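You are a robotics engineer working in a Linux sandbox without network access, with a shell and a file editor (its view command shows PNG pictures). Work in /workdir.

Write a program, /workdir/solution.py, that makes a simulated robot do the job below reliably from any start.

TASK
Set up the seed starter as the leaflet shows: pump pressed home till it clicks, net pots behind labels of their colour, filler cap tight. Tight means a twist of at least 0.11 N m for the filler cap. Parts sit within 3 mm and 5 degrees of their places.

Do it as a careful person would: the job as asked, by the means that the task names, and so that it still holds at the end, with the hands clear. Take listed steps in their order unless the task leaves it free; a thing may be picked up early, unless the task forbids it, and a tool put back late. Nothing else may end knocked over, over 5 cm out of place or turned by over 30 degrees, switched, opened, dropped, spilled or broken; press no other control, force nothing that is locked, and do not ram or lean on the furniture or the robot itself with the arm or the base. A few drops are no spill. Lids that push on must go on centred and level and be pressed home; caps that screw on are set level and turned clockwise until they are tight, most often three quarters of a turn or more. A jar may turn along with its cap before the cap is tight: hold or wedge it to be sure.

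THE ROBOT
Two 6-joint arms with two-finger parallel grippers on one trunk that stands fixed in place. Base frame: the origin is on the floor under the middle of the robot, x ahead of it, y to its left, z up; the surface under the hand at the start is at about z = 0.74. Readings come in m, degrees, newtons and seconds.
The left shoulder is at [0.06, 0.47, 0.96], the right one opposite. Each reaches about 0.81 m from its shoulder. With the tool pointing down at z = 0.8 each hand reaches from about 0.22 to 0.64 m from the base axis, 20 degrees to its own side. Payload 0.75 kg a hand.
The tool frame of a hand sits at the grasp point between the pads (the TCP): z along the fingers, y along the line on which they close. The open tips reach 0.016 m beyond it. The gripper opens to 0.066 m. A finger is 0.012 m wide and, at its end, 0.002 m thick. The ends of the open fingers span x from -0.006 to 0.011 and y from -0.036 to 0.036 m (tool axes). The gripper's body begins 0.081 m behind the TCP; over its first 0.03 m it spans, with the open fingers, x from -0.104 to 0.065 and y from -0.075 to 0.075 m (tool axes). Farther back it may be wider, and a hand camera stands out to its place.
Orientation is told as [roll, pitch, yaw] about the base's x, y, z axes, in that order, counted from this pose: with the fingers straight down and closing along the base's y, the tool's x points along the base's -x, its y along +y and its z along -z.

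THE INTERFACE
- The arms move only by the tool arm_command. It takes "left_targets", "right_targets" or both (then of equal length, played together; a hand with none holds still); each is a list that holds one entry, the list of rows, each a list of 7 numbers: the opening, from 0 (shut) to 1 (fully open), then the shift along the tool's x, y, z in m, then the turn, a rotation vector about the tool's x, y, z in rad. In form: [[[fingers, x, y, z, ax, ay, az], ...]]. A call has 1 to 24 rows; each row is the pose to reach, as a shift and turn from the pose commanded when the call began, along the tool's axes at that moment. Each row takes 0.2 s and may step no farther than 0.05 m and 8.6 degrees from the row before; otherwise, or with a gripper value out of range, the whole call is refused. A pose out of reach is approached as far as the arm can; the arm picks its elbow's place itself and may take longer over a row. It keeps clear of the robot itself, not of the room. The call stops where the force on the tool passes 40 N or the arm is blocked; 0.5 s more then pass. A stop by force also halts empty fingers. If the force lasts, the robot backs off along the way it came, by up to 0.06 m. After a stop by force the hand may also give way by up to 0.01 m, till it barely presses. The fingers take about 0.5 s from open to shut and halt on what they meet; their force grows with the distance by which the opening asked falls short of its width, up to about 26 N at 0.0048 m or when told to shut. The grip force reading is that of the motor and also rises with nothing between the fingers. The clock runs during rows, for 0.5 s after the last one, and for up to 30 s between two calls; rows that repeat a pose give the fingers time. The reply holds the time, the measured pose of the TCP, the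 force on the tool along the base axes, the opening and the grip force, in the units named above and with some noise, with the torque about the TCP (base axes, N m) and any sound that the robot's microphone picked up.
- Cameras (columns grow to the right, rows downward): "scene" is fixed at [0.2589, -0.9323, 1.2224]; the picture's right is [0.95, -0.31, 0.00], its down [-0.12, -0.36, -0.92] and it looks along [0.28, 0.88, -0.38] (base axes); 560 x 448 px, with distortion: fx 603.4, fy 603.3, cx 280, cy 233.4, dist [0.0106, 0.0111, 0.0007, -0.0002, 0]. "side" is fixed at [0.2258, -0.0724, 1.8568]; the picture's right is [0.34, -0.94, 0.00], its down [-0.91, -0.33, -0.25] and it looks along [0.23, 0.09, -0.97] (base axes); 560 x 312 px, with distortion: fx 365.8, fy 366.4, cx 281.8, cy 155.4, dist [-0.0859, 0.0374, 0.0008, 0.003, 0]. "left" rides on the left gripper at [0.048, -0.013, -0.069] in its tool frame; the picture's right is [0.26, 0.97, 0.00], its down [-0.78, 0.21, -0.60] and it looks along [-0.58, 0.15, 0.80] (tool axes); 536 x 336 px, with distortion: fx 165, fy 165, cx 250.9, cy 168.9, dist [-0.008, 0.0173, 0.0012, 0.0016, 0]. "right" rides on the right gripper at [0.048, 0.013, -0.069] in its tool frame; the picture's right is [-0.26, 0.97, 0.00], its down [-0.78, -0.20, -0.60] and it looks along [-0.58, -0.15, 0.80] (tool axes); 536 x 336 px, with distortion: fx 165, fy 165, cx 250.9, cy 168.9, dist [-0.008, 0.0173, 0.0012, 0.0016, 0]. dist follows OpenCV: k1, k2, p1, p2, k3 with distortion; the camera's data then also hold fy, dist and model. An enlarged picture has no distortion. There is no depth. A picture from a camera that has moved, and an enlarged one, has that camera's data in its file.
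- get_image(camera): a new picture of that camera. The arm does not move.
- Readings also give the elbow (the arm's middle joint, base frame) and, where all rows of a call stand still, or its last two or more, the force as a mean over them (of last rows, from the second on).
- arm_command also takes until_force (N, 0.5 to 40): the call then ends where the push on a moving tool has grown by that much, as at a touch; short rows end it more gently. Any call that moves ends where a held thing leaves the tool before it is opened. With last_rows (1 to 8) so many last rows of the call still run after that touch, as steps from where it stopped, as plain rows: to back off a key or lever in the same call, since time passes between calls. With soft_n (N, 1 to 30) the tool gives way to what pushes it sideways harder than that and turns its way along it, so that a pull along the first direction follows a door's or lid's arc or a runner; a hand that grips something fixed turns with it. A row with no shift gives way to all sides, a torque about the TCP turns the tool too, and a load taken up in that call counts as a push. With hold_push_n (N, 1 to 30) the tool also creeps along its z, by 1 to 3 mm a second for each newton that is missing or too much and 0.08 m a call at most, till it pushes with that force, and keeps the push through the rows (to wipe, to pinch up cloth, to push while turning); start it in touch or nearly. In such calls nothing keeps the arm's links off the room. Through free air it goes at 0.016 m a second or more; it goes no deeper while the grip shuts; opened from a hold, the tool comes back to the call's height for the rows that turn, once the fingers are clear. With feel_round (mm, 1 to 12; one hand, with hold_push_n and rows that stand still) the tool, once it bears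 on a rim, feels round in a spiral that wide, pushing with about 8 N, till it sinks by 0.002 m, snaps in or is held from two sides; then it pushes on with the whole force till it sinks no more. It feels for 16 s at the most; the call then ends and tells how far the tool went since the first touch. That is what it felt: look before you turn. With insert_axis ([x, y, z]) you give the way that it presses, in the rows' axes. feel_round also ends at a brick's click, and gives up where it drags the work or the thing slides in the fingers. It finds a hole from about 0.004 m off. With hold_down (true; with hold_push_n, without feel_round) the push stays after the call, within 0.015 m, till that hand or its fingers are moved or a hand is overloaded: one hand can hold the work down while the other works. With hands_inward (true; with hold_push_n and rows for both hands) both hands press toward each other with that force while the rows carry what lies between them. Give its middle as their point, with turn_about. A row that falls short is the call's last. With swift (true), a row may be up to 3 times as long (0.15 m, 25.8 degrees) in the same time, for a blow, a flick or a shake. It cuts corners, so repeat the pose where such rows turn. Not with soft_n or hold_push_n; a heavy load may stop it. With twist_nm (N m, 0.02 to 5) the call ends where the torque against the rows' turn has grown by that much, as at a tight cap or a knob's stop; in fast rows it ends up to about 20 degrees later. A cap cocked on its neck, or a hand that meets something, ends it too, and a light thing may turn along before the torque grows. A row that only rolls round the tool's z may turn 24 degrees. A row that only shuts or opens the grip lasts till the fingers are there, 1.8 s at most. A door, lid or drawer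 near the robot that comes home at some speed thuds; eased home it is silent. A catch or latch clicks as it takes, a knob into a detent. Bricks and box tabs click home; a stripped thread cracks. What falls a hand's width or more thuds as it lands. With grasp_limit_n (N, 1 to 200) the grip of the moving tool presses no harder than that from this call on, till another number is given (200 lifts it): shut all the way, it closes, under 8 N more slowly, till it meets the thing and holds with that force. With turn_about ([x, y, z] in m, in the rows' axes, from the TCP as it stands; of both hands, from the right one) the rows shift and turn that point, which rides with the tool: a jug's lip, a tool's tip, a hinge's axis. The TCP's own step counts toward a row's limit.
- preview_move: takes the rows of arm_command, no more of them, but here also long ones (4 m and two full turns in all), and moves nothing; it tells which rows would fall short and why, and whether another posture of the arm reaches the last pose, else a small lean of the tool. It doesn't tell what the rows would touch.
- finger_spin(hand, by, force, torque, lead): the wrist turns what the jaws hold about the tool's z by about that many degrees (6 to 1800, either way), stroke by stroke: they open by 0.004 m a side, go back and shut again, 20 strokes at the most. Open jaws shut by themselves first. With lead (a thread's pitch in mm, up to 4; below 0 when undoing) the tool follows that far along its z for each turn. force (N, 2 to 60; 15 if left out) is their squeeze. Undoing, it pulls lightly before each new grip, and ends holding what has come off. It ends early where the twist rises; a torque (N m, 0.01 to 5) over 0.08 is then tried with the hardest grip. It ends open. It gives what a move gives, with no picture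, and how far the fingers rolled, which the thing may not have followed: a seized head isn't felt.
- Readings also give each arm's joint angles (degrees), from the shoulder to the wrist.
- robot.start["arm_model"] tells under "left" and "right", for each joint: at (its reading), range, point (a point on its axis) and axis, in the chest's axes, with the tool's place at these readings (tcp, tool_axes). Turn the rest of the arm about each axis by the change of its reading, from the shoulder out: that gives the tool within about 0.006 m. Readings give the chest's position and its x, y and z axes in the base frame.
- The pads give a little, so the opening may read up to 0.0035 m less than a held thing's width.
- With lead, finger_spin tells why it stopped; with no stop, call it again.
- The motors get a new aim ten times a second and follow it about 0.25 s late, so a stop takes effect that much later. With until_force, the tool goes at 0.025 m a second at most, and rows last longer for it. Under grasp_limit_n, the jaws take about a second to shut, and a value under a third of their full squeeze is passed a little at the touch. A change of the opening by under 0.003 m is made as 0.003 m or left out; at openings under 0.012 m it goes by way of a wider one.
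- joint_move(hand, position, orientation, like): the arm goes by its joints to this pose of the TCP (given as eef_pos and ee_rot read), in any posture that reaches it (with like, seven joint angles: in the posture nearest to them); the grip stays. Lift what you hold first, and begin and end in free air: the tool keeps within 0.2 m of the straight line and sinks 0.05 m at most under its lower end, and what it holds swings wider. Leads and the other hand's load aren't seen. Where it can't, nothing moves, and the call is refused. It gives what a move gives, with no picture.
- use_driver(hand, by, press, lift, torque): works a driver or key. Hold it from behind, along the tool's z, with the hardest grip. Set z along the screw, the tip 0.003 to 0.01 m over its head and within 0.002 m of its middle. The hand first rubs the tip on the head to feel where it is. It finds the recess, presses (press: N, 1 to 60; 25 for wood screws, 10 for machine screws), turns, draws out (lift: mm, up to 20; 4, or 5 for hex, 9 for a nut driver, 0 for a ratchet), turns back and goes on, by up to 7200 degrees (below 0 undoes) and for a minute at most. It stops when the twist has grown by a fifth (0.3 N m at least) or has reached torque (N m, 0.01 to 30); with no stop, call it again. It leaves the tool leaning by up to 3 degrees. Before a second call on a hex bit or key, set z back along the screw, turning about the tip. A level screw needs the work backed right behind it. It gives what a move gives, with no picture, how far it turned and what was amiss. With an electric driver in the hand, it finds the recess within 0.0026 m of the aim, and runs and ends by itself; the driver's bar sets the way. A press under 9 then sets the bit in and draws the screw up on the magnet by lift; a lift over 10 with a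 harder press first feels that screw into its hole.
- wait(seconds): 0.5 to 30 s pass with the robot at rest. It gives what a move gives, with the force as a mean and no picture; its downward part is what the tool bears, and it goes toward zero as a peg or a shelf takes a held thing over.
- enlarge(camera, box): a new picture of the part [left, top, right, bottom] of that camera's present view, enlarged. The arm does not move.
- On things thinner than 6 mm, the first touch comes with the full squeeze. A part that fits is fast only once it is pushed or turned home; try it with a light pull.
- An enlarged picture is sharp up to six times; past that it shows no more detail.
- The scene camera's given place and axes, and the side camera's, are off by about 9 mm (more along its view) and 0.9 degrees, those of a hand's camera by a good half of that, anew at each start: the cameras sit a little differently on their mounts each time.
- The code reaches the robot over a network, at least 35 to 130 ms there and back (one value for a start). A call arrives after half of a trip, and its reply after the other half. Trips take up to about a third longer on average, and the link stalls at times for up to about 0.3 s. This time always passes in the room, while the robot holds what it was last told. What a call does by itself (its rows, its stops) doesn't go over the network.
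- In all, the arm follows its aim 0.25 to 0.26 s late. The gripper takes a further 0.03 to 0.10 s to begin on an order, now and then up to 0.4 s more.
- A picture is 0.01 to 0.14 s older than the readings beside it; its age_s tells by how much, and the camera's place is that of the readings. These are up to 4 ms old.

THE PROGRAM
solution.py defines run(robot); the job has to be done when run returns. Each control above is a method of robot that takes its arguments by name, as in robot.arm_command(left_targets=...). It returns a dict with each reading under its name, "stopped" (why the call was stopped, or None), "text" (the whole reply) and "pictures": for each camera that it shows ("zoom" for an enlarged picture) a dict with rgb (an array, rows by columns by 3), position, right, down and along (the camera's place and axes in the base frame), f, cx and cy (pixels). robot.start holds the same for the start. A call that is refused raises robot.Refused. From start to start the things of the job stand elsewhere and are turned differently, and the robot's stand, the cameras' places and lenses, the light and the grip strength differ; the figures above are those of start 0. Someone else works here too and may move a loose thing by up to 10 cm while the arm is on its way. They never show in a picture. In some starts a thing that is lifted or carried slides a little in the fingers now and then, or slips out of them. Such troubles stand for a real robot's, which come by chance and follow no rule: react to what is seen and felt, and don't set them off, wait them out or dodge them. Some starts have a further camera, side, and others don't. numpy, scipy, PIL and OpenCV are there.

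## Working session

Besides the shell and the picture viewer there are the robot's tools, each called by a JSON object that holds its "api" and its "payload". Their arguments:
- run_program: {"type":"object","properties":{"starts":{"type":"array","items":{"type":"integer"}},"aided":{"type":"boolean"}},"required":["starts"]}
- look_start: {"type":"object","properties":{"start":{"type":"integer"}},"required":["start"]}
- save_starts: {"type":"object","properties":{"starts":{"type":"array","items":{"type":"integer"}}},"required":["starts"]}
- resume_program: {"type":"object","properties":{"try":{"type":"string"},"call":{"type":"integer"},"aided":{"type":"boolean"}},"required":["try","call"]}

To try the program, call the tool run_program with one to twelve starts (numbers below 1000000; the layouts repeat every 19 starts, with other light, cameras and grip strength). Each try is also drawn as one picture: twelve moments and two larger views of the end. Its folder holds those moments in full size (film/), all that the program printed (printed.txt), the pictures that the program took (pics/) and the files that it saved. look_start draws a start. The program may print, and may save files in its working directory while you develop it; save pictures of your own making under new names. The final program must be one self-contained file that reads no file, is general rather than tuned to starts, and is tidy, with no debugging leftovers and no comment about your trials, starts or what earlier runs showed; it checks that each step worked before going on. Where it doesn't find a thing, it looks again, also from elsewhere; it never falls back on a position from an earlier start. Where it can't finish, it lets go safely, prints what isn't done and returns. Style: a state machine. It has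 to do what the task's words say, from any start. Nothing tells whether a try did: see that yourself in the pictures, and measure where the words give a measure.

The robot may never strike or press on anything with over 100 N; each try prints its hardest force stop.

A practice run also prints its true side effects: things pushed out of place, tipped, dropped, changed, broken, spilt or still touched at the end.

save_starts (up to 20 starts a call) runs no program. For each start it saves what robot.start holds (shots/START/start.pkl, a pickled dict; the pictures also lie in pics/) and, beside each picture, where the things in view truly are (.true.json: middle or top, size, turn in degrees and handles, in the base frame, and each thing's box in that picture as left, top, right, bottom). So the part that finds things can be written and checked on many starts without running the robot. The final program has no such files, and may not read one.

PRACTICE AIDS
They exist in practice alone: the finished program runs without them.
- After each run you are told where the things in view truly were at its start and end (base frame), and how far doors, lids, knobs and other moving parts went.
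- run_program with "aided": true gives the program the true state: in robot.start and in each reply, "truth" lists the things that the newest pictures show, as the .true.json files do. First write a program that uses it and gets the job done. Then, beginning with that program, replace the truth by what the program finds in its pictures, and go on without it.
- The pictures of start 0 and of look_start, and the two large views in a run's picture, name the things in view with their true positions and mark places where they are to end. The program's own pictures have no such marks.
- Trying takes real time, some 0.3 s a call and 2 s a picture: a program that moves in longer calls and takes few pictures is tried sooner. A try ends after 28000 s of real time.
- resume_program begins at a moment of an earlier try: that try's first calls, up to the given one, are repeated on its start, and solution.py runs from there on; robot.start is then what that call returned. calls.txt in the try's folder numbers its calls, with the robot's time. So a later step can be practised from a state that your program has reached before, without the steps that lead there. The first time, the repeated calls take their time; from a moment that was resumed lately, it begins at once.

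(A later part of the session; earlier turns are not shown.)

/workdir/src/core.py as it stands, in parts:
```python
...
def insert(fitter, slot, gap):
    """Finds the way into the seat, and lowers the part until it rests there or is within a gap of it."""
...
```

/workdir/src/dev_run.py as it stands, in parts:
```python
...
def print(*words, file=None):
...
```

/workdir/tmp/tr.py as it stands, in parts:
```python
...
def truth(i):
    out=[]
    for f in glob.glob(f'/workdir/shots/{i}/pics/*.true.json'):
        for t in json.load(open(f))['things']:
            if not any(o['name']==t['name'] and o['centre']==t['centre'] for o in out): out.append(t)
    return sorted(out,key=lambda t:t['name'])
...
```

```bash
cd /workdir; cat src/mb*.py src/m4*.py
```

```text
# ------------------------------------------------------------------------------ handling

CREEP = 2.5 * MM
SLIDE_FORCE = 5.0
# Readings of the wrist, in N m; they include about 0.06 of its own friction.
TWIST_FELT, TWIST_TIGHT = 0.13, 0.29


def raised(pose, height):
    return shift(UP * height) @ pose


def backed(hand, distance):
    return hand @ shift(-UP * distance)


def move_freely(arm, hand, step=0.012):
    if arm.go(hand, step):
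        raise Trouble(f"the {arm.side} hand was stopped: {arm.reply['stopped']}")


def hover(world, arm, hand, opening):
    """Brings the open hand to where it begins its approach to a pose."""
    give_way(world, arm)
    arm.opening = opening
    world.travel(arm, arm.solve(backed(hand, STANDOFF)))


def close_on(arm, hand, grip, squeeze):
    """Approaches a pose along the fingers and shuts them there."""
    move_freely(arm, backed(hand, 0.55 * STANDOFF))
    arm.settle(backed(hand, 0.55 * STANDOFF), 1.5 * MM)
    move_freely(arm, hand, 2 * CREEP)
    if length(arm.hand()[:3, 3] - hand[:3, 3]) > 6 * MM:
        raise Trouble("the fingers met something on their way to a grip")
    arm.settle(hand, 1.2 * MM, tries=2)
    shut_on(arm, grip, squeeze)


def shut_on(arm, grip, squeeze):
    arm.grip(0, squeeze)
    for _ in range(4):
        if arm.width > grip.width + 2 * MM:
            arm.pause()
    if not -6 * MM < arm.width - grip.width < 4 * MM:
        raise Trouble(f"the fingers shut to {arm.width / MM:.0f} mm instead of {grip.width / MM:.0f}")


def let_go(arm, opening):
    """Opens the fingers and draws them back."""
    arm.held = None
    arm.grip(opening)
    move_freely(arm, backed(arm.hand(), 0.3 * STANDOFF), 2 * CREEP)
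    move_freely(arm, backed(arm.hand(), 0.7 * STANDOFF))


def withdraw(world, arm):
    """Gets a hand clear after a failed step: upward with what it holds, or backward with open fingers."""
    if arm.held and abs(arm.width - arm.grasp.width) > 8 * MM:
        world.things.remove(arm.held)
        arm.held = None
    if not arm.held and arm.opening == 0:
        arm.relax()
        arm.grip(arm.width + 6 * MM)
    for _ in range(4):
        if world.room(arm, arm.joints, ignore=[other for other in world.arms]) > 25 * MM:
            return
        ways = [raised(arm.hand(), 20 * MM), backed(arm.hand(), 20 * MM)]
        ways = [way for way in ways[::1 if arm.held else -1] if np.isfinite(strain(arm.solve(way)))]
        if not ways or arm.go(ways[0], 2 * CREEP):
            return


def slide(arm, hands):
    """Drags what the hand holds along a row of poses, leaning into the friction, and closes in on the last."""
    ways = unit(np.diff(hands[:, :3, 3], axis=0) * [1, 1, 0])
    if arm.follow(arm.solve(hands[1:]), np.c_[SLIDE_FORCE * ways, 0 * ways]):
        raise Trouble(f"the tank does not slide: {arm.reply['stopped']}")
    lead = np.zeros(6)
    for _ in range(3):
        miss = arm.solve(hands[-1]) - arm.joints
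        if length(hands[-1, :2, 3] - arm.hand()[:2, 3]) < 6 * MM and np.abs(miss).max() < 3 * DEG:
            return
        lead = np.clip(lead + 0.7 * miss, -5 * DEG, 5 * DEG)
        push = SLIDE_FORCE * unit((hands[-1, :3, 3] - arm.hand()[:3, 3]) * [1, 1, 0])
        if arm.follow(np.linspace(arm.joints, arm.joints + miss + lead, 5)[1:], np.r_[push, 0, 0, 0]):
            return


class Fitter:
    """Moves the part in a hand about its seat; heights and offsets are counted from there."""

    def __init__(self, world, arm, seat):
        self.world, self.arm, self.seat = world, arm, seat

    def hand(self, height, offset=(0.0, 0.0), tilt=np.eye(4)):
        return self.seat @ shift([*offset, height]) @ tilt @ self.arm.grasp.pose

    @property
    def place(self):
        """Where the part's foot is."""
        return (inverse(self.seat) @ self.arm.hand() @ self.arm.hold)[:3, 3]

    def poise(self, height, offset=(0.0, 0.0), tilt=np.eye(4), within=0.7 * MM):
        move_freely(self.arm, self.hand(height, offset, tilt), 3 * CREEP)
        self.arm.settle(self.hand(height, offset, tilt), within, self.arm.hold[:3, 3])

    def push(self, down, sideways=(0.0, 0.0)):
        """The wrench at the fingertips for a force at the part's foot."""
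        force = self.seat[:3, :3] @ [*sideways, -down]
        return np.r_[force, np.cross(self.arm.hand()[:3, :3] @ self.arm.hold[:3, 3], force)]

    def lower(self, height, offset=(0.0, 0.0), tilt=np.eye(4), force=0.0, sideways=(0.0, 0.0), step=CREEP):
        """Lowers the part toward a height, pushing as told, and tells at what height it stays."""
        self.arm.go(self.hand(height, offset, tilt), step, push=self.push(force, sideways), rest=1)
        return self.place[Z]

    def enter_straight(self, mouth, offset=(0.0, 0.0)):
        """Tells whether the part goes into its seat when it is lowered with an offset."""
        self.poise(mouth + 4 * MM, offset)
        return self.lower(mouth - 7 * MM, offset) < mouth - 3 * MM

    def enter_by_corner(self, mouth, half, dip, corner, over):
        """Dips one corner of a square end into its seat, slides it against both walls and rights the part.

        `over` tells that the part has the hole and goes over its seat.
        """
        pivot, slope = np.r_[corner * half, 0], corner * dip / (2 * half)
        tilts = shift(pivot) @ rigid(np.outer([1, 0.5, 0], [0, 0, 0, -slope[Y], slope[X], 0])) @ shift(-pivot)
        clear = corner * (2 * MM if over else -2 * MM)
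        if not np.isfinite(strain(self.arm.solve(self.hand(mouth + 4 * MM, clear, tilts[0])))):
            return False
        self.poise(mouth + 4 * MM, clear, tilts[0])
        corner_height = self.lower(mouth - dip - MM, clear, tilts[0], force=1.0) - dip
        for tilt in tilts:
            self.lower(min(corner_height, mouth - dip + MM) - 2 * MM, -clear * (2.0 if over else 0.5), tilt, 1.5,
                       -np.sign(clear) * (1.0 if over else 1.5), step=MM)
        return self.lower(max(mouth - 9 * MM, -MM), force=2.0) < mouth - 4.5 * MM


OFFSETS = np.array([(0, 0), (1, 0), (-0.5, 0.87), (-0.5, -0.87), (0.5, 0.87), (-1, 0), (0.5, -0.87)])
# These have so much play in their seats that they have to be centred before they are let go.
ROOMY = (CONE, DOME)
# Half the sides of the end that enters, and how far one corner of it dips first.
SQUARE_ENDS = {DECK: (94.5, 23.5, 4.5), POST: (11, 7, 2.2), HOOD: (8, 5, 1.9)}


def set_down(fitter):
    fitter.poise(8 * MM, within=2 * MM)
    fitter.lower(-0.5 * MM)
    fitter.arm.relax()


def insert(fitter, slot, gap):
    """Finds the way into the seat, and lowers the part until it rests there or is within a gap of it."""
    if slot.kind in SQUARE_ENDS:
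        *half, dip = np.array(SQUARE_ENDS[slot.kind]) * MM
        entered = any(fitter.enter_by_corner(slot.mouth, np.array(half), dip, corner, slot.kind is HOOD)
                      for corner in CORNERS)
    else:
        entered = any(fitter.enter_straight(slot.mouth, offset) for offset in OFFSETS * 1.8 * MM)
    if not entered:
        raise Misfit(f"the {slot.kind.name} does not go in")
    if slot.kind in ROOMY:
        fitter.lower(gap + 2 * MM, step=1.6 * CREEP)
        fitter.arm.settle(fitter.hand(gap + MM), 0.6 * MM, fitter.arm.hold[:3, 3], 6)
    elif slot.kind is not CAP:
        fitter.lower(gap - 0.5 * MM, step=1.6 * CREEP)
    if slot.kind in SQUARE_ENDS and not gap:
        fitter.lower(-MM, force=12.0)


def press_home(fitter):
    """Presses harder and harder until the catch is heard."""
    for force in range(4, 45, 4):
        if fitter.arm.heard("snap"):
            fitter.lower(-MM, force=force)
            return
        fitter.lower(-MM, force=force)
    raise Misfit("the pump did not click")


def free_stroke(fitter, height, opening):
    """The longest clockwise sweep about the seat, in steps of 2 degrees, that the wrist and its surroundings allow."""
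    turns = about(Z, -np.arange(-360, 361, 2) * DEG)
    joints = fitter.arm.solve(fitter.hand(height, tilt=turns))
    fine = (strain(joints) < 6) & (fitter.world.room(fitter.arm, joints, opening) > 2.5 * MM)
    fine[1:] &= np.abs(np.diff(joints, axis=0)).max(1) < 15 * DEG
    runs = np.split(np.arange(len(fine)), np.flatnonzero(~fine))
    return turns[max((run[fine[run]] for run in runs), key=len)[:100]]


def screw_on(fitter):
    """Turns the cap that sits on the neck, stroke by stroke, until it resists well beyond the twist that is asked for."""
    arm, turned, twists = fitter.arm, 0, [0.0]
    opening, height = arm.grasp.width + 5 * MM, fitter.place[Z]
    arm.grasp = replace(CAP.grips[0])
    while turned < 1200:
        height = np.clip(height, MM, 5 * MM)
        turns = free_stroke(fitter, height, opening)
        if len(turns) < 15:
            raise Trouble("there is no room to turn the cap")
        arm.relax()
        arm.grip(opening)
        arm.follow(joint_path(arm, [arm.joints, arm.solve(fitter.hand(height, tilt=turns[0]))])[1:])
        arm.settle(fitter.hand(height, tilt=turns[0]))
        shut_on(arm, arm.grasp, CAP.squeeze)
        index = 0
        while index < len(turns) - 1:
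            stride = min(4 if twists[-1] < TWIST_FELT else 1, len(turns) - 1 - index)
            index, turned = index + stride, turned + 2 * stride
            arm.go(fitter.hand(fitter.place[Z], tilt=turns[index]), push=fitter.push(3.0), rest=1)
            twists.append(arm.twist)
            if min(twists[-2:]) > TWIST_TIGHT or np.mean(twists[-12:]) > 0.8 * TWIST_TIGHT:
                return
        height = fitter.place[Z]
    raise Misfit("the cap does not get tight")
# ------------------------------------------------------------------------------ the arms

LINKS = [(Z, (0, 0, 0)), (Y, (0, 0, 0)), (Y, (0.05955, 0, 0.3)), (Z, (0, 0, 0.3)), (Y, (0, 0, 0)), (Z, (0, 0, 0))]
UPPER_ARM, UPPER_ARM_BEND, FOREARM, WRIST_TO_TCP = np.hypot(0.05955, 0.3), np.arctan2(0.05955, 0.3), 0.3, 0.1997
LINK_MASSES = [(1, 0.8, (0.02, 0, 0.2)), (2, 0.75, (0, 0, 0.17)), (4, 0.15, (0, 0, 0.04)), (5, 0.65, (-0.005, 0, 0.1))]
JOINTS_LOW = np.array([-110, -60, 29, -115, 14, -171]) * DEG
JOINTS_HIGH = np.array([110, 67, 155, 115, 122, 171]) * DEG
TOOL_DOWN = about(Y, np.pi)
TCP_TO_TIPS = shift(np.array([3.2, 0, 16.3]) * MM)
WIDE_OPEN = 66 * MM
# How far each joint gives per N m, and the half width of its friction band, bare and per N m.
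GIVE = np.array([0.62, 0.16, 0.2, 0.83, 0.68, 2.5]) * DEG
FRICTION = np.array([0.26, 0.28, 0.1, 0.1, 0.1, 0.3]) * DEG
FRICTION_PER_LOAD = np.array([0.03, 0.058, 0.085, 0.1, 0.05, 0.0]) * DEG
ROW_SHIFT, ROW_TURN, ROWS_PER_CALL = 0.045, 8.2 * DEG, 21


def link_frames(joints):
    """The frames of the six joints and of the TCP, from the shoulder."""
    frames = [np.eye(4)]
    for index, (axis, offset) in enumerate(LINKS):
        frames.append(frames[-1] @ shift(offset) @ about(axis, joints[..., index]))
    return frames[1:] + [frames[-1] @ shift(UP * WRIST_TO_TCP)]


def joints_for(tcp):
    """The joint angles that put the TCP at a pose from the shoulder, with elbow up and wrist bent down."""
    wrist = tcp[..., :3, 3] - WRIST_TO_TCP * tcp[..., :3, Z]
    reach = length(wrist)
    slope = np.arctan2(length(wrist[..., :2]), wrist[..., Z])
    upper, fore = (np.arccos(np.clip((near ** 2 + reach ** 2 - far ** 2) / (2 * near * reach), -1, 1))
                   for near, far in ((UPPER_ARM, FOREARM), (FOREARM, UPPER_ARM)))
    waist = np.arctan2(wrist[..., Y], wrist[..., X])
    hand = about(Y, -slope - fore) @ about(Z, -waist) @ tcp
    return np.stack([waist, slope - upper - UPPER_ARM_BEND, upper + fore + UPPER_ARM_BEND,
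                     np.arctan2(hand[..., 1, 2], hand[..., 0, 2]), lean_of(hand),
                     np.arctan2(hand[..., 2, 1], -hand[..., 2, 0])], -1)


def strain(joints):
    """A cost that grows toward the ends of the joints' ranges and is infinite beyond them."""
    room = np.minimum(joints - JOINTS_LOW, JOINTS_HIGH - joints)
    cost = 3 * np.exp(-np.maximum(room, 0) / (np.array([8, 5, 9, 20, 9, 12]) * DEG)).sum(-1)
    return np.where((room > 0).all(-1), cost, np.inf)


def jacobian(joints, offset=TCP_TO_TIPS):
    """How a point of the hand shifts and turns, in base axes, per joint."""
    frames = link_frames(joints)
    point = (frames[-1] @ offset)[..., :3, 3]
    axes = [frame[..., :3, axis] for frame, (axis, _) in zip(frames, LINKS)]
    return np.stack([np.concatenate([np.cross(axis, point - frame[..., :3, 3]), axis], -1)
                     for axis, frame in zip(axes, frames)], -1)


def weight_torques(joints):
    frames = link_frames(joints)
    torques = np.zeros(joints.shape)
    for link, mass, centre in LINK_MASSES:
        place = apply(frames[link], np.array(centre))
        for index in range(1, link + 1):
            moment = np.cross(place - frames[index][..., :3, 3], -9.81 * mass * UP)
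            torques[..., index] += (moment * frames[index][..., :3, LINKS[index][0]]).sum(-1)
    return torques


class Arm:
    """One arm: its calibrated kinematics, and commands that allow for its give and friction.

    Poses of the hand are those of the point between the fingertips. `errors` holds what the
    calibration finds: six joint offsets, the camera's misplacement and the shoulder's.
    """

    def __init__(self, robot, side):
        self.robot, self.side = robot, side
        self.signs = np.array([-1, 1, 1, -1, 1, -1]) if side == "left" else np.ones(6)
        self.shoulder = shift(np.add(robot.start["chest position"], robot.start["arm_model"][side]["point"][1]))
        self.errors, self.colour_cast = np.zeros(15), np.zeros(2)
        self.opening = WIDE_OPEN
        self.held, self.grasp = None, None
        self.bias, self.sounds = np.zeros(6), ""
        self.read(robot.start)
        picture = robot.start["pictures"][side]
        self.nominal_mount = inverse(self.hand()) @ camera_pose(picture)
        self.lens = np.array(picture["rgb"].shape[1::-1]), picture["f"], np.array([picture["cx"], picture["cy"]])
        self.lose_aim()

    def read(self, reply):
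        """Takes in a reply; the finer reading of the TCP sharpens the joint angles."""
        self.reply, self.restless = reply, True
        self.sounds += str(reply.get("heard", ""))
        self.width = reply[self.side + "_gripper_width"]
        joints = np.delete(reply[self.side + "_joint angles"], 2) * DEG * self.signs
        roll, pitch, yaw = np.array(reply[self.side + "_ee_rot"]) * DEG
        self.tcp = (shift(reply[self.side + "_eef_pos"]) @ about(Z, yaw) @ about(Y, pitch) @ about(X, roll)
                    @ TOOL_DOWN)
        weights = np.repeat([6.0, 0.85], 3)
        slopes = jacobian(joints, np.eye(4)) * weights[:, None]
        miss = pose_change(self.shoulder @ link_frames(joints)[-1], self.tcp) * weights
        self.joints = joints + np.linalg.solve(slopes.T @ slopes + np.eye(6), slopes.T @ miss)
        if self.held:
            self.held.pose = self.hand() @ self.hold

    @property
    def hold(self):
        """The pose, in the hand's frame, of the part that it holds."""
        return inverse(self.grasp.pose)

    def base(self, errors=None):
        return shift((self.errors if errors is None else errors)[..., 12:]) @ self.shoulder

    def hand(self, joints=None, errors=None):
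        joints = self.joints if joints is None else joints
        errors = self.errors if errors is None else errors
        return self.base(errors) @ link_frames(joints + errors[..., :6])[-1] @ TCP_TO_TIPS

    def forearm(self, joints=None):
        return self.base() @ link_frames(self.joints if joints is None else joints)[2]

    def mount(self, errors=None):
        return self.nominal_mount @ rigid((self.errors if errors is None else errors)[..., 6:12])

    def camera(self, joints=None):
        return self.hand(joints) @ self.mount()

    def solve(self, hand):
        return joints_for(inverse(self.base()) @ hand @ inverse(TCP_TO_TIPS)) - self.errors[:6]

    def lead(self, joints, way, push=np.zeros(6)):
        """How far the command must lead joints that move that way, for the hand to exert a push."""
        weight = 9.81 * self.held.kind.mass if self.held else 0.0
        effort = np.einsum("...i,...ij->...j", push + np.r_[weight * UP, 0, 0, 0], jacobian(joints))
        effort -= weight_torques(joints)
        return GIVE * effort + way * (FRICTION + FRICTION_PER_LOAD * np.abs(effort))

    def lose_aim(self):
        """After a stop the robot's commanded pose is known only roughly."""
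        self.aim, self.aim_known = self.tcp, False

    def regain_aim(self):
        """A joint move on the spot makes the commanded pose known again; only in free air."""
        if self.aim_known:
            return
        aim = self.shoulder @ link_frames(self.joints + self.lead(self.joints, 0))[-1]
        angles = Rotation.from_matrix((aim @ TOOL_DOWN)[:3, :3]).as_euler("xyz", degrees=True)
        try:
            self.read(self.robot.joint_move(hand=self.side, position=aim[:3, 3].tolist(), orientation=angles.tolist(),
                                            like=list(self.reply[self.side + "_joint angles"])))
        except self.robot.Refused:
            return
        self.aim, self.aim_known, self.bias = aim, not self.reply["stopped"], np.zeros(6)

    def send(self, aims, **options):
        """Plays commanded TCP poses, one per row, and tells why the robot stopped early, if it did."""
        rows = []
        for aim in aims:
            last = rows[-1] if rows else self.aim
            step = motion_of(inverse(last) @ aim)
            parts = int(max(length(step[:3]) / ROW_SHIFT, length(step[3:]) / ROW_TURN)) + 1
            rows += [last @ rigid(step * (part + 1) / parts) for part in range(parts)]
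        for first in range(0, len(rows), ROWS_PER_CALL):
            call = np.array(rows[first:first + ROWS_PER_CALL])
            targets = [[self.opening / WIDE_OPEN, *row] for row in motion_of(inverse(self.aim) @ call).tolist()]
            self.read(self.robot.arm_command(**{self.side + "_targets": [targets]}, **options))
            self.aim = call[-1]
            if self.reply["stopped"]:
                self.lose_aim()
                return self.reply["stopped"]
        return None

    def follow(self, path, push=np.zeros(6), rest=0, **options):
        """Moves through joint angles, one set per row, and rests for some rows at the last."""
        path = np.atleast_2d(path)
        way = np.clip(np.diff(np.vstack([self.joints, path]), axis=0) * min(len(path), 4) / (0.15 * DEG), -1, 1)
        aims = self.shoulder @ link_frames(path + self.bias + self.lead(path, way, push))[-1]
        return self.send([*aims] + [aims[-1]] * rest, **options)

    def line(self, hand, step):
        """Joint angles along the straight way to a pose of the hand, no more than a step apart."""
        start = self.hand()
        change = motion_of(inverse(start) @ hand)
        rows = int(max(length(change[:3]) / step, length(change[3:]) / ROW_TURN / 0.9)) + 1
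        return self.solve(start @ rigid(np.arange(1, rows + 1)[:, None] / rows * change))

    def go(self, hand, step=0.02, **options):
        return self.follow(self.line(hand, step), **options)

    def settle(self, hand, within=0.8 * MM, point=np.zeros(3), tries=4):
        """Corrects the pose in free air until a point of the hand lies that near its place."""
        target = self.solve(hand)
        for _ in range(tries):
            miss = apply(hand, point) - apply(self.hand(), point)
            if length(miss * [1, 1, 0.6]) < within and np.abs(target - self.joints).max() < 1.2 * DEG:
                break
            self.bias = np.clip(self.bias + 0.5 * (target - self.joints), -DEG, DEG)
            if self.follow(target):
                break

    def relax(self):
        """Brings the command to where the hand is, so that it does not spring when the fingers open."""
        self.bias = np.zeros(6)
        self.follow(self.joints)

    def grip(self, opening, squeeze=None):
        self.opening = float(np.clip(opening, 0, WIDE_OPEN))
        self.send([self.aim], **({"grasp_limit_n": squeeze} if squeeze else {}))

    @property
    def twist(self):
        """The torque with which the hand turns clockwise about the vertical, friction included."""
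        return self.reply[self.side + "_ft_torque"][Z]

    def heard(self, sound):
        return sound in self.sounds

    def pause(self, seconds=0.5):
        self.read(self.robot.wait(seconds=seconds))
        self.restless = False


def pose_change(start, end):
    """The shift and turn from one pose to another, in base axes."""
    return np.concatenate([end[..., :3, 3] - start[..., :3, 3], motion_of(end @ inverse(start))[..., 3:]], -1)


def camera_pose(picture):
    left, _, right = np.linalg.svd(np.c_[picture["right"], picture["down"], picture["along"]])
    pose = shift(picture["position"])
    pose[:3, :3] = left @ right
    return pose
```

```bash
cd /workdir; cat src/m9*.py; cat src/dev_run.py src/dev_log.py
```

```text
# ------------------------------------------------------------------------------ planning

STANDOFF = 55 * MM
LEAST_ROOM = 1.5 * MM
REGRASP_COST = 9.0
WORK_SPOTS = [(0.38, 0.27), (0.38, -0.27), (0.42, 0.0)]


@dataclass(eq=False)
class Berth:
    """A pose in which a part is picked up or put down.

    The part is free once it has risen by `rise`; the fingers open by `play` on each side.
    `toll` is the cost of leaving the part here for good. Only a berth on the tank has a `gap`,
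    which is how far it lies above the part's seat.
    """
    pose: np.ndarray
    rise: float = 25 * MM
    play: float = 8 * MM
    toll: float = np.inf
    gap: float = None
    cost: float = 0.0

    @property
    def snug(self):
        return self.gap is not None

    def opening(self, grip):
        return min(grip.width + 2 * self.play, WIDE_OPEN)


@dataclass(eq=False)
class Move:
    """The next thing to do with a part: an arm picks it up, or puts it down, with the part in this pose."""
    arm: Arm
    grip: Grip
    berth: Berth
    pose: np.ndarray
    cost: float


def reach_cost(arm, hands):
    """What it costs to hold the hand in each pose, leaving aside what is in its way."""
    return strain(arm.solve(hands)) + 1.2 * (np.pi - lean_of(hands)) ** 2


def access_cost(world, arm, thing, berth, grip, hands):
    """What it costs to reach each pose of the hand, with the ways to it and away from it."""
    ways = [hands @ shift(-UP * STANDOFF * part) for part in (0, 0.3, 0.6, 1)]
    joints = arm.solve(np.array(ways + [shift(UP * berth.rise * part) @ hands for part in (0.5, 1)]))
    cost = reach_cost(arm, hands) - strain(joints[0]).clip(0, 99) + strain(joints).max(0)
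    cost[np.ptp(joints, axis=0).max(-1) > 40 * DEG] = np.inf
    usable = np.isfinite(cost)
    if usable.any():
        rooms = world.rooms(arm, joints[:, usable], berth.opening(grip), (thing, *world.arms)).min(1)
        cost[usable] += np.where(rooms > LEAST_ROOM, 5 * np.exp(-rooms / (4 * MM)), np.inf).sum(0)
    return cost


def plan_move(world, thing, berths):
    """The first move of the cheapest way to take a part from the first berth to one where it may stay.

    The way may lead over other berths, to change the grip or the hand. Costs are first reckoned
    without obstacles, and made exact wherever the cheapest way passes. None if there is no way.
    """
    kind, holder = thing.kind, world.holder(thing)
    grips = kind.grips + ([holder.grasp] if holder else [])
    poses = np.array([berth.pose for berth in berths])[:, None] @ kind.twins
    hands = poses[:, None] @ np.array([grip.pose for grip in grips])[:, None]
    lowest = (hands[..., Z, :3] @ HAND_CORNERS.T).min(-1) + hands[..., Z, 3]
    extra = np.array([[berth.cost + (grip.cost if grip.fits or not berth.snug else np.inf) for grip in grips]
                      for berth in berths])[..., None]
    costs = np.stack([np.where(lowest > TABLE_TOP, reach_cost(arm, hands) + extra, np.inf) for arm in world.arms], 1)
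    exact = np.zeros(costs.shape[:3], bool)
    if holder:
        costs[0], exact[0] = np.inf, True
        costs[0, world.arms.index(holder), -1] = 0
    while True:
        total, way = cheapest_way(costs.min(-1), np.array([berth.toll for berth in berths]), bool(holder))
        if not np.isfinite(total):
            return None
        unchecked = [step for step in way if not exact[step]]
        if not unchecked:
            berth, arm, grip = step = way[1 if holder else 0]
            return Move(world.arms[arm], grips[grip], berths[berth], poses[berth, costs[step].argmin()], total)
        for berth, arm, grip in unchecked:
            exact[berth, arm, grip] = True
            costs[berth, arm, grip] = extra[berth, grip] + access_cost(
                world, world.arms[arm], thing, berths[berth], grips[grip], hands[berth, grip])


def cheapest_way(costs, tolls, held):
    """The least total cost over up to four carries, and the (berth, arm, grip) of each pick and put."""
    puts = costs.reshape(len(costs), -1).copy()
    picks = costs.copy()
    picks[1:, :, -1] += np.inf if held else 0
    picks, puts[0] = picks.reshape(puts.shape), np.inf
    reached, ways = np.r_[0, np.full(len(costs) - 1, np.inf)], [[]] * len(costs)
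    best = np.inf, []
    for _ in range(4):
        lifted = reached[:, None] + picks
        source, carried = lifted.argmin(0), lifted.min(0) + puts
        ways = [ways[source[hold]] + [(source[hold], hold), (berth, hold)] for berth, hold in enumerate(carried.argmin(1))]
        reached = carried.min(1)
        if (reached + tolls).min() < best[0]:
            best = (reached + tolls).min(), ways[(reached + tolls).argmin()]
        reached = reached + REGRASP_COST
    return best[0], [(berth, *divmod(hold, costs.shape[2])) for berth, hold in best[1]]


def free_berths(world, thing, keep_clear=(), toll=np.inf):
    """Level places with room around them where a part can be put down, for each way in which it can rest."""
    kind, floor = thing.kind, CELLS[::2, ::2] + (MAT_TOP + 6 * MM) * UP
    obstacles = world.obstacles((thing, TABLE, world.mat, *world.arms)) + list(keep_clear)
    room = np.min([obstacle.distance(floor) for obstacle in obstacles], 0) * world.table[::2, ::2]
    spots = floor[6:-20:4, 40:-40:4].reshape(-1, 3)
    spots[:, Z] = world.ground(spots)
    berths = []
    for rest in kind.rests:
        turns = full_turn(12) if abs(rest[Z, Z]) < 0.9 else full_turn(12)[:12 // kind.symmetry if kind.symmetry else 1]
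        for pose in about(Z, turns) @ rest:
            poses = shift(spots) @ pose
            cells = np.round((apply(poses, kind.points) - floor[0, 0])[..., :2] / (2 * CELL)).astype(int)
            clear = room[tuple(np.moveaxis(cells.clip(0, np.subtract(room.shape, 1)), -1, 0))].min(1)
            costs = np.where((clear > 10 * MM) & world.rests_level(kind, poses, 6 * MM), 5 * np.exp(-clear / 0.015), np.inf)
            for home in WORK_SPOTS:
                ranks = costs + 10 * length(spots[:, :2] - home)
                for _ in range(1 if len(turns) > 6 else 3):
                    best = ranks.argmin()
                    if np.isfinite(ranks[best]):
                        berths.append(Berth(poses[best], toll=toll + 4 * (rest[Z, Z] < 0.9), cost=costs[best]))
                    ranks[length(spots - spots[best]) < 50 * MM] = np.inf
    return berths


def tank_goal(world, tank):
    """Where both hands reach the tank from above: level, in the middle and square to the robot."""
    across = np.c_[CELLS[:, 0, X], np.zeros((len(CELLS), 2))]
    edge = across[np.argmax(world.over_mat(across) > 0), X]
    x = min(0.31, edge - 82 * MM) if edge > 0.365 else max(0.31, edge + 72 * MM)
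    return planar(x, 0, world.ground(np.array([x, 0, 0])), np.copysign(np.pi / 2, yaw_of(tank.pose)))


def plan_tank_way(world, tank):
    """Poses along which the tank can slide to its goal, and the parts that stand in the way; or None."""
    goal = tank_goal(world, tank)
    outline = np.vstack([section(125, 64, 10, 10), block_points([block(120, 60, 0, 10, 10)], 15 * MM)])
    obstacles = world.obstacles((tank, *tank.riders, TABLE, world.mat, *world.arms))
    loose = np.array([obstacle in world.things and obstacle.kind is not POST for obstacle in obstacles])
    progress = np.linspace(0, 1, 41)
    best, least = None, np.inf
    for bend, aside, begin, span in grid([0, -0.03, 0.03, -0.06, 0.06], [0, -0.015, 0.015], [0.1, 0.25, 0.45], [0.3, 0.5]):
        places = tank.pose[:3, 3] + np.outer(progress, goal[:3, 3] + [0, aside, 0] - tank.pose[:3, 3])
        places[:, Y] += bend * np.sin(np.pi * progress)
        yaws = yaw_of(tank.pose) + wrap(yaw_of(goal) - yaw_of(tank.pose)) * np.clip((progress - begin) / span, 0, 1)
        way = planar(places[:, X], places[:, Y], world.ground(places), yaws)
        rooms = np.array([obstacle.distance(apply(way, outline)).min(1) for obstacle in obstacles])
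        grazed = rooms.min(1) < np.minimum(18 * MM, rooms[:, 0] - 3 * MM)
        cost = (np.where(grazed, np.where(loose, 1, np.inf), 0.3 * np.exp(-rooms.min(1) / 0.02)).sum()
                + 10 * abs(bend) + 25 * abs(aside) + 0.3 * begin - 0.2 * span)
        if cost < least:
            best, least = (way, [obstacle for obstacle, hit in zip(obstacles, grazed) if hit]), cost
    return best


def plan_pull(world, tank, way):
    """The arm and grip that take the tank farthest along its way, and the number of poses that they reach."""
    options, berth = [], Berth(tank.pose, rise=0.0)
    for arm in world.arms:
        for grip in TANK.grips:
            hands = way @ grip.pose
            first = access_cost(world, arm, tank, berth, grip, hands[:1])[0]
            if np.isfinite(first):
                joints = arm.solve(hands)
                costs = np.maximum(reach_cost(arm, hands), strain(arm.solve(hands @ shift(-UP * STANDOFF))))
                fine = (costs < 6) & (world.room(arm, joints, grip.width, (tank, *tank.riders, *world.arms)) > 8 * MM)
                fine[1:] &= np.abs(np.diff(joints, axis=0)).max(1) < 15 * DEG
                count = np.append(fine, False).argmin()
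                if count > 4:
                    cost = first + costs[:count].mean() + grip.cost + 15 * (1 - count / len(way)) + 4 * (count < len(way))
                    options.append((Move(arm, grip, berth, tank.pose, cost), count))
    return min(options, key=lambda option: option[0].cost, default=None)
import io as _io, traceback as _tb, glob as _glob, json as _json
_NAMES = {'seed starter tank': TANK, 'grow deck': DECK, 'green net pot': POTS['green'], 'purple net pot': POTS['purple'],
          'orange net pot': POTS['orange'], 'peat cone': CONE, 'sprouting dome': DOME, 'lamp post': POST,
          'lamp hood': HOOD, 'water pump': PUMP, 'filler cap': CAP}


def _shared(robot):
    table = {"robot": robot, **{"kind " + name: kind for name, kind in _NAMES.items()}}
    table.update({name: value for name, value in globals().items()
                  if isinstance(value, Obstacle) or isinstance(value, type) and value.__module__ == Job.__module__})
    return table


def _dump(job, robot, path):
    ids = {id(value): name for name, value in _shared(robot).items()}
    for view in job.views:
        view.fields = {}
        for name in ("image", "colours", "clear"):
            view.__dict__.pop(name, None)

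    class P(_pickle.Pickler):
        def persistent_id(self, value):
            return ids.get(id(value))
    with open(path, "wb") as file:
        P(file).dump((job, robot.count))


def _load(robot, path):
    table = _shared(robot)

    class U(_pickle.Unpickler):
        def persistent_load(self, name):
            return table[name]
    job, robot.count = U(open(path, "rb")).load()
    for arm in job.arms:
        arm.__dict__.setdefault("sounds", "")
    return job


def _say(*words):
    with open("trace.txt", "a") as file:
        print(*words, file=file)


_measure = measure_grasp


def print(*words, file=None):
    import builtins
    if file is not None:
        return builtins.print(*words, file=file)
    _say("  TROUBLE", *words)
    if "Trouble" not in _tb.format_exc(limit=0) and "NoneType: None" not in _tb.format_exc(limit=0):
        _say(_tb.format_exc(limit=-3))


def measure_grasp(world, arm, *more):
    before = arm.grasp.pose
    seen = _measure(world, arm, *more)
    change = motion_of(inverse(arm.grasp.pose) @ before)
    _say("     grasp", seen, (change[:3] / MM).round(1), (change[3:] / DEG).round(1), "w", round(arm.width / MM, 1))
    return seen


_sight = sight


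def sight(world, view, thing, covariance, radius=0.0, pose=None):
    found = _sight(world, view, thing, covariance, radius, pose)
    start = thing.pose if pose is None else pose
    _say("     sight #%d" % view.arm.robot.count, thing.kind.name, "m%.2f s%.2f t%.2f" % (found.match, found.share, tint(found, thing.kind)),
         ((apply(found.pose, thing.kind.mesh.centre) - apply(start, thing.kind.mesh.centre)) / MM).round(1),
         (pose_change(start, found.pose)[3:] / DEG).round(1))
    if hasattr(view.arm.robot, "sights"):
        view.arm.robot.sights.append((view.arm.robot.count, thing.kind, found))
    return found


_lower = Fitter.lower


def _logged_lower(self, height, *more, **named):
    left = _lower(self, height, *more, **named)
    _say("     lower to %.1f" % (height / MM), named.get("force", ""), "->", (self.place / MM).round(1), self.arm.reply[self.arm.side + "_contact_force"], self.arm.reply["stopped"] or "", self.arm.reply.get("heard", ""))
    if 0 and self.arm.held and self.arm.held.kind is HOOD and _json.load(open("/workdir/tmp/dev.json")).get("only"):
        snap(self.arm, self.arm.held.pose[:3, 3], 0.1)
        t = {t["name"]: t for t in self.arm.robot.truth}
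        if "lamp post" in t and "lamp hood" in t:
            _say("         ", [(t[n]["centre"], t[n]["yaw"], t[n]["tilt"], t[n]["foot_top_z"]) for n in ("lamp post", "lamp hood")])
    return left


Fitter.lower = _logged_lower


_insert = insert


def insert(fitter, slot, gap):
    _insert(fitter, slot, gap)
    if slot.kind in (POST, HOOD, DECK) and _CONFIG.get("push"):
        fitter.lower(-MM, force=22.0)
        fitter.lower(-MM, force=32.0)


_CONFIG = _json.load(open("/workdir/tmp/dev.json"))


def _truth_line(job, robot):
    things = {t["name"]: t for t in robot.truth or []}
    if "seed starter tank" in things:
        robot.true_tank = things["seed starter tank"]
    tank = getattr(robot, "true_tank", None)
    mine = [t for t in robot.truth or [] if job.part and _NAMES.get(t["name"]) is job.part.kind]
    if tank and mine:
        frame = inverse(planar(*tank["centre"], tank["yaw"] * DEG) @ shift([0, 0, -0.043]))
        t = min(mine, key=lambda t: length(np.array(t["centre"]) - job.part.centre))
        _say("     TRUE", t["name"], (apply(frame, np.array(t["centre"])) / MM).round(1), "yaw", round(wrap((t["yaw"] - tank["yaw"]) * DEG) / DEG),
             "tilt", t["tilt"], "| believed", (apply(inverse(job.tank.pose), job.part.centre) / MM).round(1))


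def _drive(job, robot, config, save=True):
    np.set_printoptions(suppress=True, linewidth=200)
    while job.state != "done":
        if save:
            _dump(job, robot, "state_%d_%s.pkl" % (robot.count, job.state))
        move = job.move
        _say("#%d t%.0f" % (robot.count, max(arm.reply["time"] for arm in job.arms)), job.state,
             job.part.kind.name if job.part else "",
             "%s lean %d w%.0f cost %.1f" % (move.arm.side, 180 - lean_of(move.pose @ move.grip.pose) / DEG, move.grip.width / MM, move.cost)
             if move and job.state in ("pick", "carry") else "")
        here = job.state + (" " + job.part.kind.name if job.part else "")
        if any(here.startswith(stop) for stop in config.get("stop", [])):
            return
        robot.note, state = here, job.state
        if state == "next_part" and config.get("only"):
            job.slots = [slot for slot in job.slots if any(word in slot.kind.name for word in config["only"])]
        job.step()
        if state == "check":
            _truth_line(job, robot)


def run(robot):
    cv2.setNumThreads(1)
    config = _CONFIG
    robot = Logged(robot)
    try:
        if robot.start["time"] > 0.3:
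            job = _load(robot, config["resume"])
            robot.first = robot.count
            _say("resumed", config["resume"], robot.start["time"], max(arm.reply["time"] for arm in job.arms))
        else:
            job = Job(robot)
        if "experiment" in globals():
            experiment(job, robot)
        else:
            _drive(job, robot, config)
    except Exception:
        _say(_tb.format_exc(limit=-1) if "Trouble" in _tb.format_exc(limit=0) else _tb.format_exc(limit=-3))
    finally:
        import resource
        _say("RSS", resource.getrusage(resource.RUSAGE_SELF).ru_maxrss // 1024, "cpu", round(_time.process_time()))
        robot.save(first=getattr(robot, "__dict__").get("first", 0))
import pickle as _pickle, time as _time, os as _os


class Logged:
    """Development only: records every call."""

    def __init__(self, robot):
        self._robot, self.start, self.Refused = robot, robot.start, robot.Refused
        self.calls, self.truth, self.count = [], robot.start.get("truth"), 0
        self.note = ""

    def __getattr__(self, name):
        if name not in ("arm_command", "enlarge", "get_image", "wait", "joint_move", "finger_spin", "preview_move"):

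        def call(**arguments):
            reply = getattr(self._robot, name)(**arguments)
            self.count += 1
            kept = dict(reply)
            kept["pictures"] = {key: {**picture, "rgb": cv2.imencode(".png", picture["rgb"])[1]}
                                for key, picture in (reply.get("pictures") or {}).items()}
            self.truth = reply.get("truth") or self.truth
            self.calls.append((name, arguments, kept, self.note, _time.process_time()))
            return reply
        return call

    def save(self, **more):
        _pickle.dump(dict(start=self.start, calls=self.calls, **more), open("log.pkl", "wb"))
```

```bash
cd /workdir; cat dev/rep.py dev/v7.py dev/data.py dev/sum.py dev/ed.py; ls dev; du -sh runs/022* runs/021* runs/014*; df -h /workdir | tail -1
```

```text
"""rep.py RUN [first_call] : replays a run offline from the state at first_call using that run's own solution.py (or SOL env)"""
import sys,os,glob,pickle,types,runpy,numpy as np,cv2
sys.path.insert(0,'/workdir/dev');import mont
np.set_printoptions(precision=2,suppress=True,linewidth=190)
def module(path):
    m=types.ModuleType('<run_path>');sys.modules['<run_path>']=m;exec(compile(open(path).read(),path,'exec'),m.__dict__);return m
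class End(Exception): pass
class Replay:
    class Refused(Exception): pass
    def __init__(s,run):
        s.L=pickle.load(open(f'/workdir/runs/{run}/log.pkl','rb'));s.start=s.L['start'];s.first=s.L.get('first',0);s.count=s.first;s.sights=[];s.truth=None
    def __getattr__(s,name):
        if name not in('arm_command','enlarge','wait','joint_move','get_image'): raise AttributeError(name)
        def call(**k):
            i=s.count-s.first
            if i>=len(s.L['calls']) or s.L['calls'][i][0]!=name: raise End(f'at {s.count}')
            s.count+=1;r=dict(s.L['calls'][i][2]);r['pictures']={c:{**p,'rgb':cv2.imdecode(p['rgb'],1)} for c,p in r['pictures'].items()};s.truth=r.get('truth') or s.truth;return r
        return call
def load(run,call,state='*',sol=None):
    S=module(sol or os.environ.get('SOL') or f'/workdir/runs/{run}/solution.py');r=Replay(run)
    f=sorted(glob.glob(f'/workdir/runs/{run}/state_{call}_{state}.pkl'),key=os.path.getmtime)[-1];S.nofresh=1;job=S._load(r,f);S._say=lambda *w:None;return S,r,job
def draw(S,v,mesh,seen,im=None,col=(255,0,0),s=1,n=150):
    if im is None: im=cv2.resize(v.rgb,None,fx=s,fy=s,interpolation=cv2.INTER_CUBIC)
    P,_,_=S.Tracer(v,mesh,masked=False).outline(seen,n);A=S.apply(seen,P)
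    for u in (v.pixels(A[A[:,2]>.01])+.5)*s-.5:
        if abs(u).max()<5000: cv2.circle(im,tuple(int(round(a*16)) for a in u),12,col,-1,cv2.LINE_AA,4)
    return im
def show(ims,cols,w): mont.mont([np.ascontiguousarray(i[:,:,::-1]) for i in ims],cols,w)
if __name__=='__main__':
    run=sys.argv[1];want=[int(a) for a in sys.argv[2:]];ims=[]
    states=sorted({int(os.path.basename(f).split('_')[1]) for f in glob.glob(f'/workdir/runs/{run}/state_*')})
    for c in want:
        S,r,job=load(run,max(s for s in states if s<c))
        try:
            while r.count<c: job.step()
        except Exception as e: pass
        p=r.L['calls'][c-1-r.first][2]['pictures']['zoom'];im=cv2.imdecode(p['rgb'],1)
        for (n,k,g),col in zip([x for x in r.sights if x[0]==c],[(255,0,0),(0,255,0),(255,255,0),(0,255,255)]*3): draw(S,g.view,k.mesh,g.seen,im,col)
        cv2.putText(im,str(c),(3,16),0,.6,(255,255,0),2);ims.append(im)
    show(ims,min(3,len(ims)) if len(ims)!=4 else 2,440 if len(ims)>4 or len(ims)==3 else 536)
import rep,numpy as np,cv2
S,r,job=rep.load('022_start41',99,'find_parts')
w=job.world;S.find_fixtures(w,job.views);ch=S.Chart(w,job.views);P=np.array([.44,.378,.752])
print(job.arms[0].colour_cast,job.arms[1].colour_cast)
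for poses in ch.guesses(S.CONE,9):
    c=S.apply(poses[0],S.CONE.mesh.centre);s=ch.confirm(S.CONE,poses)
    print(c.round(3),len(poses),[(round(x.match,2),round(x.share,2),round(S.tint(x,S.CONE),2)) for x in s])
ims=[]
for v in job.views:
    u=v.pixels(S.apply(S.inverse(v.pose),P))
    if 20<u[0]<v.rgb.shape[1]-20 and 20<u[1]<v.rgb.shape[0]-20:
        ch_=v.chroma()-v.arm.colour_cast;x,y=u.astype(int);print('chroma',ch_[y-3:y+4,x-3:x+4].mean((0,1)),v.rgb[y,x],v.clear[y,x],np.bincount(v.colours[y-6:y+7,x-6:x+7].ravel()))
print(list(S.COLOURS))
import pickle,sys,numpy as np,cv2,types
sys.path.insert(0,'/workdir/src');sys.path.insert(0,'/workdir/tmp');sys.path.insert(0,'/workdir/dev')
import core as C,mont
from tr import truth
np.set_printoptions(precision=2,suppress=True,linewidth=190)
STARTS=[19,22,24,26,27,28,29,31,32,33,35,36]
def load(run):
    L=pickle.load(open(f'/workdir/runs/{run}/log.pkl','rb'));robot=types.SimpleNamespace(start=L['start'])
    arms={s:C.Arm(robot,s) for s in('left','right')};views=[]
    for i,(name,args,rep,note,_) in enumerate(L['calls']):
        if 'left_eef_pos' in rep:
            for a in arms.values(): a.read(rep)
        if name=='enlarge':
            p=dict(rep['pictures']['zoom']);p['rgb']=cv2.imdecode(p['rgb'],1);v=C.View(arms[args['camera']],p);v.note=note;v.p=p;v.truth=rep.get('truth');v.call=i+1;views.append(v)
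    if run.startswith('014'):
        for s,a in arms.items():
            N=C.rigid([.0478,-.01265,-.0694,-.5443,-.4186,1.2635] if s=='left' else [.0478,.01265,-.0694,-.4484,-.5823,1.7584]);vs=[v for v in views if v.arm is a]
            off=np.median([C.camera_pose(v.p)[:3,3]-(a.shoulder@C.link_frames(v.joints)[-1]@N)[:3,3] for v in vs],0)
            for v in vs: v.joints=C.joints_for(C.inverse(a.shoulder)@C.shift(-off)@C.camera_pose(v.p)@C.inverse(N))
    return arms,views,L
def show(ims,cols,w): mont.mont([np.ascontiguousarray(i[:,:,::-1]) for i in ims],cols,w)

def draw(v,mesh,seen,im=None,col=(255,0,0),s=1,n=200):
    if im is None: im=cv2.resize(v.rgb,None,fx=s,fy=s,interpolation=cv2.INTER_CUBIC)
    P,_,_=C.Tracer(v,mesh,masked=False).outline(seen,n);A=C.apply(seen,P)
    for u in (v.pixels(A[A[:,2]>.01])+.5)*s-.5:
        if abs(u).max()<5000: cv2.circle(im,tuple(int(round(a*16)) for a in u),12,col,-1,cv2.LINE_AA,4)
    return im
def true_tank(st):
    t=[t for t in truth(st%19) if 'tank' in t['name']][0];return C.planar(*t['centre'][:2],.748,t['yaw']*C.DEG)
"""sum.py RUNPREFIX : short summary of traces"""
import sys,glob,re
for d in sorted(glob.glob(f'/workdir/runs/{sys.argv[1]}_*'),key=lambda d:int(d.split('start')[1])):
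    L=open(d+'/trace.txt').read().split('\n');st=int(d.split('start')[1]);heads=[l for l in L if l.startswith('#')]
    print(f'== {st} (L{st%19})',heads[-1][:30],'picks',sum(' pick ' in l for l in heads))
    last=''
    for i,l in enumerate(L):
        if l.startswith('#'): last=l.split()[0]
        if 'TROUBLE' in l and 'is set up' not in l: print('  ',last,l[10:130].replace('; the commanded pose is now the measured one',''))
        if re.match(r'\w*Error',l): print('     ',L[i-3].strip()[:90],l[:100])
def edit(path,*pairs):
    p='/workdir/src/'+path;s=open(p).read()
    for a,b in pairs:
        assert s.count(a)>=1,(path,a[:70]);s=s.replace(a,b)
    open(p,'w').write(s)
def between(path,start,end,new):
    p='/workdir/src/'+path;s=open(p).read();a=s.index(start);b=s.index(end,a+1) if end else len(s)
    open(p,'w').write(s[:a]+new+s[b:])
cal_old.py
data.py
e1.py
e2.py
ed.py
fitlib.py
go.sh
mont.py
p1.py
p2.py
plot.py
rep.py
s1.py
shape.py
sum.py
t1.py
t10.py
t11.py
t12.py
t13.py
t14.py
t15.py
t2.py
t3.py
t4.py
t5.py
t6.py
t7.py
t8.py
t9.py
tankm.py
u1.py
u2.py
u3.py
u4.py
u5.py
u6.py
u7.py
v1.py
v2.py
v3.py
v4.py
v5.py
v6.py
v7.py
x1.py
x2.py
x3.py
x4.py
x5.py
x6.py
x7.py
x8.py
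x_base.py
192M	runs/022_start41
108M	runs/022_start43
227M	runs/022_start44
122M	runs/022_start48
126M	runs/022_start50
135M	runs/022_start51
149M	runs/022_start54
111M	runs/022_start55
107M	runs/021_start19
70M	runs/021_start22
107M	runs/021_start26
110M	runs/021_start27
122M	runs/021_start32
96M	runs/021_start33
26M	runs/014_start19
24M	runs/014_start22
25M	runs/014_start24
24M	runs/014_start26
25M	runs/014_start27
26M	runs/014_start28
23M	runs/014_start29
26M	runs/014_start31
27M	runs/014_start32
25M	runs/014_start33
23M	runs/014_start35
26M	runs/014_start36
/dev/vda        252G  5.1G   77G   7% /
```

```bash
cd /workdir; for d in runs/01[59]_* runs/02*; do echo $d $(ls $d | grep -E 'find_parts|find_table|survey' | tr '\n' ' ' | sed 's/state_//g;s/.pkl//g'); done; cat tmp/tr.py; python3 -c "
import sys;sys.path.insert(0,'tmp')
from tr import truth
for t in truth(3): print(t)
" | cut -c1-260
```

```text
runs/015_start19 8_survey_table 94_find_parts
runs/015_start22 8_survey_table 94_find_parts
runs/015_start26 8_survey_table 96_find_parts
runs/015_start27 8_survey_table 99_find_parts
runs/019_start19 8_survey_table 93_find_parts
runs/019_start22 8_survey_table 94_find_parts
runs/019_start26 8_survey_table 96_find_parts
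runs/019_start28 8_survey_table 97_find_parts
runs/020_start19 8_survey_table 94_find_parts
runs/020_start26 8_survey_table 96_find_parts
runs/020_start28 8_survey_table 97_find_parts
runs/021_start19 8_survey_table 94_find_parts
runs/021_start22 8_survey_table 94_find_parts
runs/021_start26 8_survey_table 96_find_parts
runs/021_start27 8_survey_table 99_find_parts
runs/021_start32 8_survey_table 97_find_parts
runs/021_start33 8_survey_table 97_find_parts
runs/022_start41 193_survey_table 272_find_parts 518_survey_table 595_find_parts 692_survey_table 770_find_parts 8_survey_table 99_find_parts
runs/022_start43 8_survey_table 98_find_parts
runs/022_start44 100_find_parts 240_survey_table 317_find_parts 322_survey_table 400_find_parts 499_survey_table 573_find_parts 578_survey_table 654_find_parts 736_survey_table 814_find_parts 8_survey_table
runs/022_start48 8_survey_table 98_find_parts
runs/022_start50 8_survey_table 98_find_parts
runs/022_start51 103_find_parts 340_survey_table 416_find_parts 8_survey_table
runs/022_start54 251_survey_table 327_find_parts 8_survey_table 99_find_parts
runs/022_start55 8_survey_table 94_find_parts
import json,glob,sys
def truth(i):
    out=[]
    for f in glob.glob(f'/workdir/shots/{i}/pics/*.true.json'):
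        for t in json.load(open(f))['things']:
            if not any(o['name']==t['name'] and o['centre']==t['centre'] for o in out): out.append(t)
    return sorted(out,key=lambda t:t['name'])
if __name__=='__main__':
    names=sorted({t['name'] for t in truth(0)})
    for n in names:
        print('==',n)
        for i in range(19):
            print(i,' | '.join('%d,%d,%d y%d%s'%(*[round(1000*c) for c in t['centre']],t['yaw'],(' t%d'%t['tilt'] if t['tilt'] else '')) for t in truth(i) if t['name']==n),end=' ;; ')
        print()
{'name': 'filler cap', 'centre': [0.435, 0.225, 0.756], 'size': [0.034, 0.034, 0.016], 'yaw': -90.0, 'tilt': 0, 'foot_top_z': [0.748, 0.764], 'box': [204, 151, 217, 163]}
{'name': 'green net pot', 'centre': [0.51, 0.215, 0.77], 'size': [0.04, 0.038, 0.044], 'yaw': -90.0, 'tilt': 0, 'foot_top_z': [0.748, 0.792], 'box': [220, 128, 231, 144]}
{'name': 'green potting mat', 'centre': [0.545, -0.04, 0.751], 'size': [0.78, 0.3, 0.022], 'yaw': -90.0, 'tilt': 0, 'foot_top_z': [0.74, 0.762], 'box': [172, 81, 436, 269]}
{'name': 'grow deck', 'centre': [0.35, 0.007, 0.754], 'size': [0.2, 0.057, 0.017], 'yaw': -151.0, 'tilt': 3, 'foot_top_z': [0.74, 0.768], 'box': [249, 180, 269, 249]}
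{'name': 'lamp hood', 'centre': [0.631, -0.406, 0.759], 'size': [0.19, 0.105, 0.023], 'yaw': -100.0, 'tilt': 0, 'foot_top_z': [0.748, 0.771], 'box': [390, 176, 454, 226]}
{'name': 'lamp post', 'centre': [0.525, -0.22, 0.819], 'size': [0.022, 0.014, 0.142], 'yaw': -90.0, 'tilt': 0, 'foot_top_z': [0.748, 0.89], 'box': [351, 180, 367, 200]}
{'name': 'orange net pot', 'centre': [0.51, 0.14, 0.77], 'size': [0.04, 0.038, 0.044], 'yaw': -90.0, 'tilt': 0, 'foot_top_z': [0.748, 0.792], 'box': [239, 138, 252, 155]}
{'name': 'peat cone', 'centre': [0.647, 0.139, 0.772], 'size': [0.027, 0.027, 0.048], 'yaw': -17.0, 'tilt': 0, 'foot_top_z': [0.748, 0.796], 'box': [263, 105, 272, 118]}
{'name': 'peat cone', 'centre': [0.44, 0.378, 0.752], 'size': [0.027, 0.027, 0.048], 'yaw': 0.0, 'tilt': 87, 'foot_top_z': [0.735, 0.769], 'box': [162, 130, 178, 142]}
{'name': 'peat cone', 'centre': [0.65, 0.217, 0.772], 'size': [0.027, 0.027, 0.048], 'yaw': -36.0, 'tilt': 0, 'foot_top_z': [0.748, 0.796], 'box': [242, 95, 251, 108]}
{'name': 'purple net pot', 'centre': [0.51, 0.29, 0.77], 'size': [0.04, 0.038, 0.044], 'yaw': -90.0, 'tilt': 0, 'foot_top_z': [0.748, 0.792], 'box': [200, 118, 210, 131]}
{'name': 'seed starter tank', 'centre': [0.609, -0.052, 0.791], 'size': [0.25, 0.128, 0.086], 'yaw': -84.0, 'tilt': 0, 'foot_top_z': [0.748, 0.834], 'box': [272, 112, 363, 182]}
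{'name': 'sprouting dome', 'centre': [0.294, -0.137, 0.759], 'size': [0.048, 0.048, 0.038], 'yaw': 100.0, 'tilt': 0, 'foot_top_z': [0.74, 0.778], 'box': [286, 245, 304, 264]}
{'name': 'sprouting dome', 'centre': [0.438, -0.176, 0.767], 'size': [0.048, 0.048, 0.038], 'yaw': -138.0, 'tilt': 0, 'foot_top_z': [0.748, 0.786], 'box': [324, 206, 338, 225]}
{'name': 'sprouting dome', 'centre': [0.412, -0.393, 0.767], 'size': [0.048, 0.048, 0.038], 'yaw': -96.0, 'tilt': 0, 'foot_top_z': [0.748, 0.786], 'box': [386, 249, 406, 268]}
{'name': 'water pump', 'centre': [0.418, 0.141, 0.763], 'size': [0.03, 0.03, 0.047], 'yaw': -5.0, 'tilt': 90, 'foot_top_z': [0.748, 0.778], 'box': [222, 167, 239, 182]}
```

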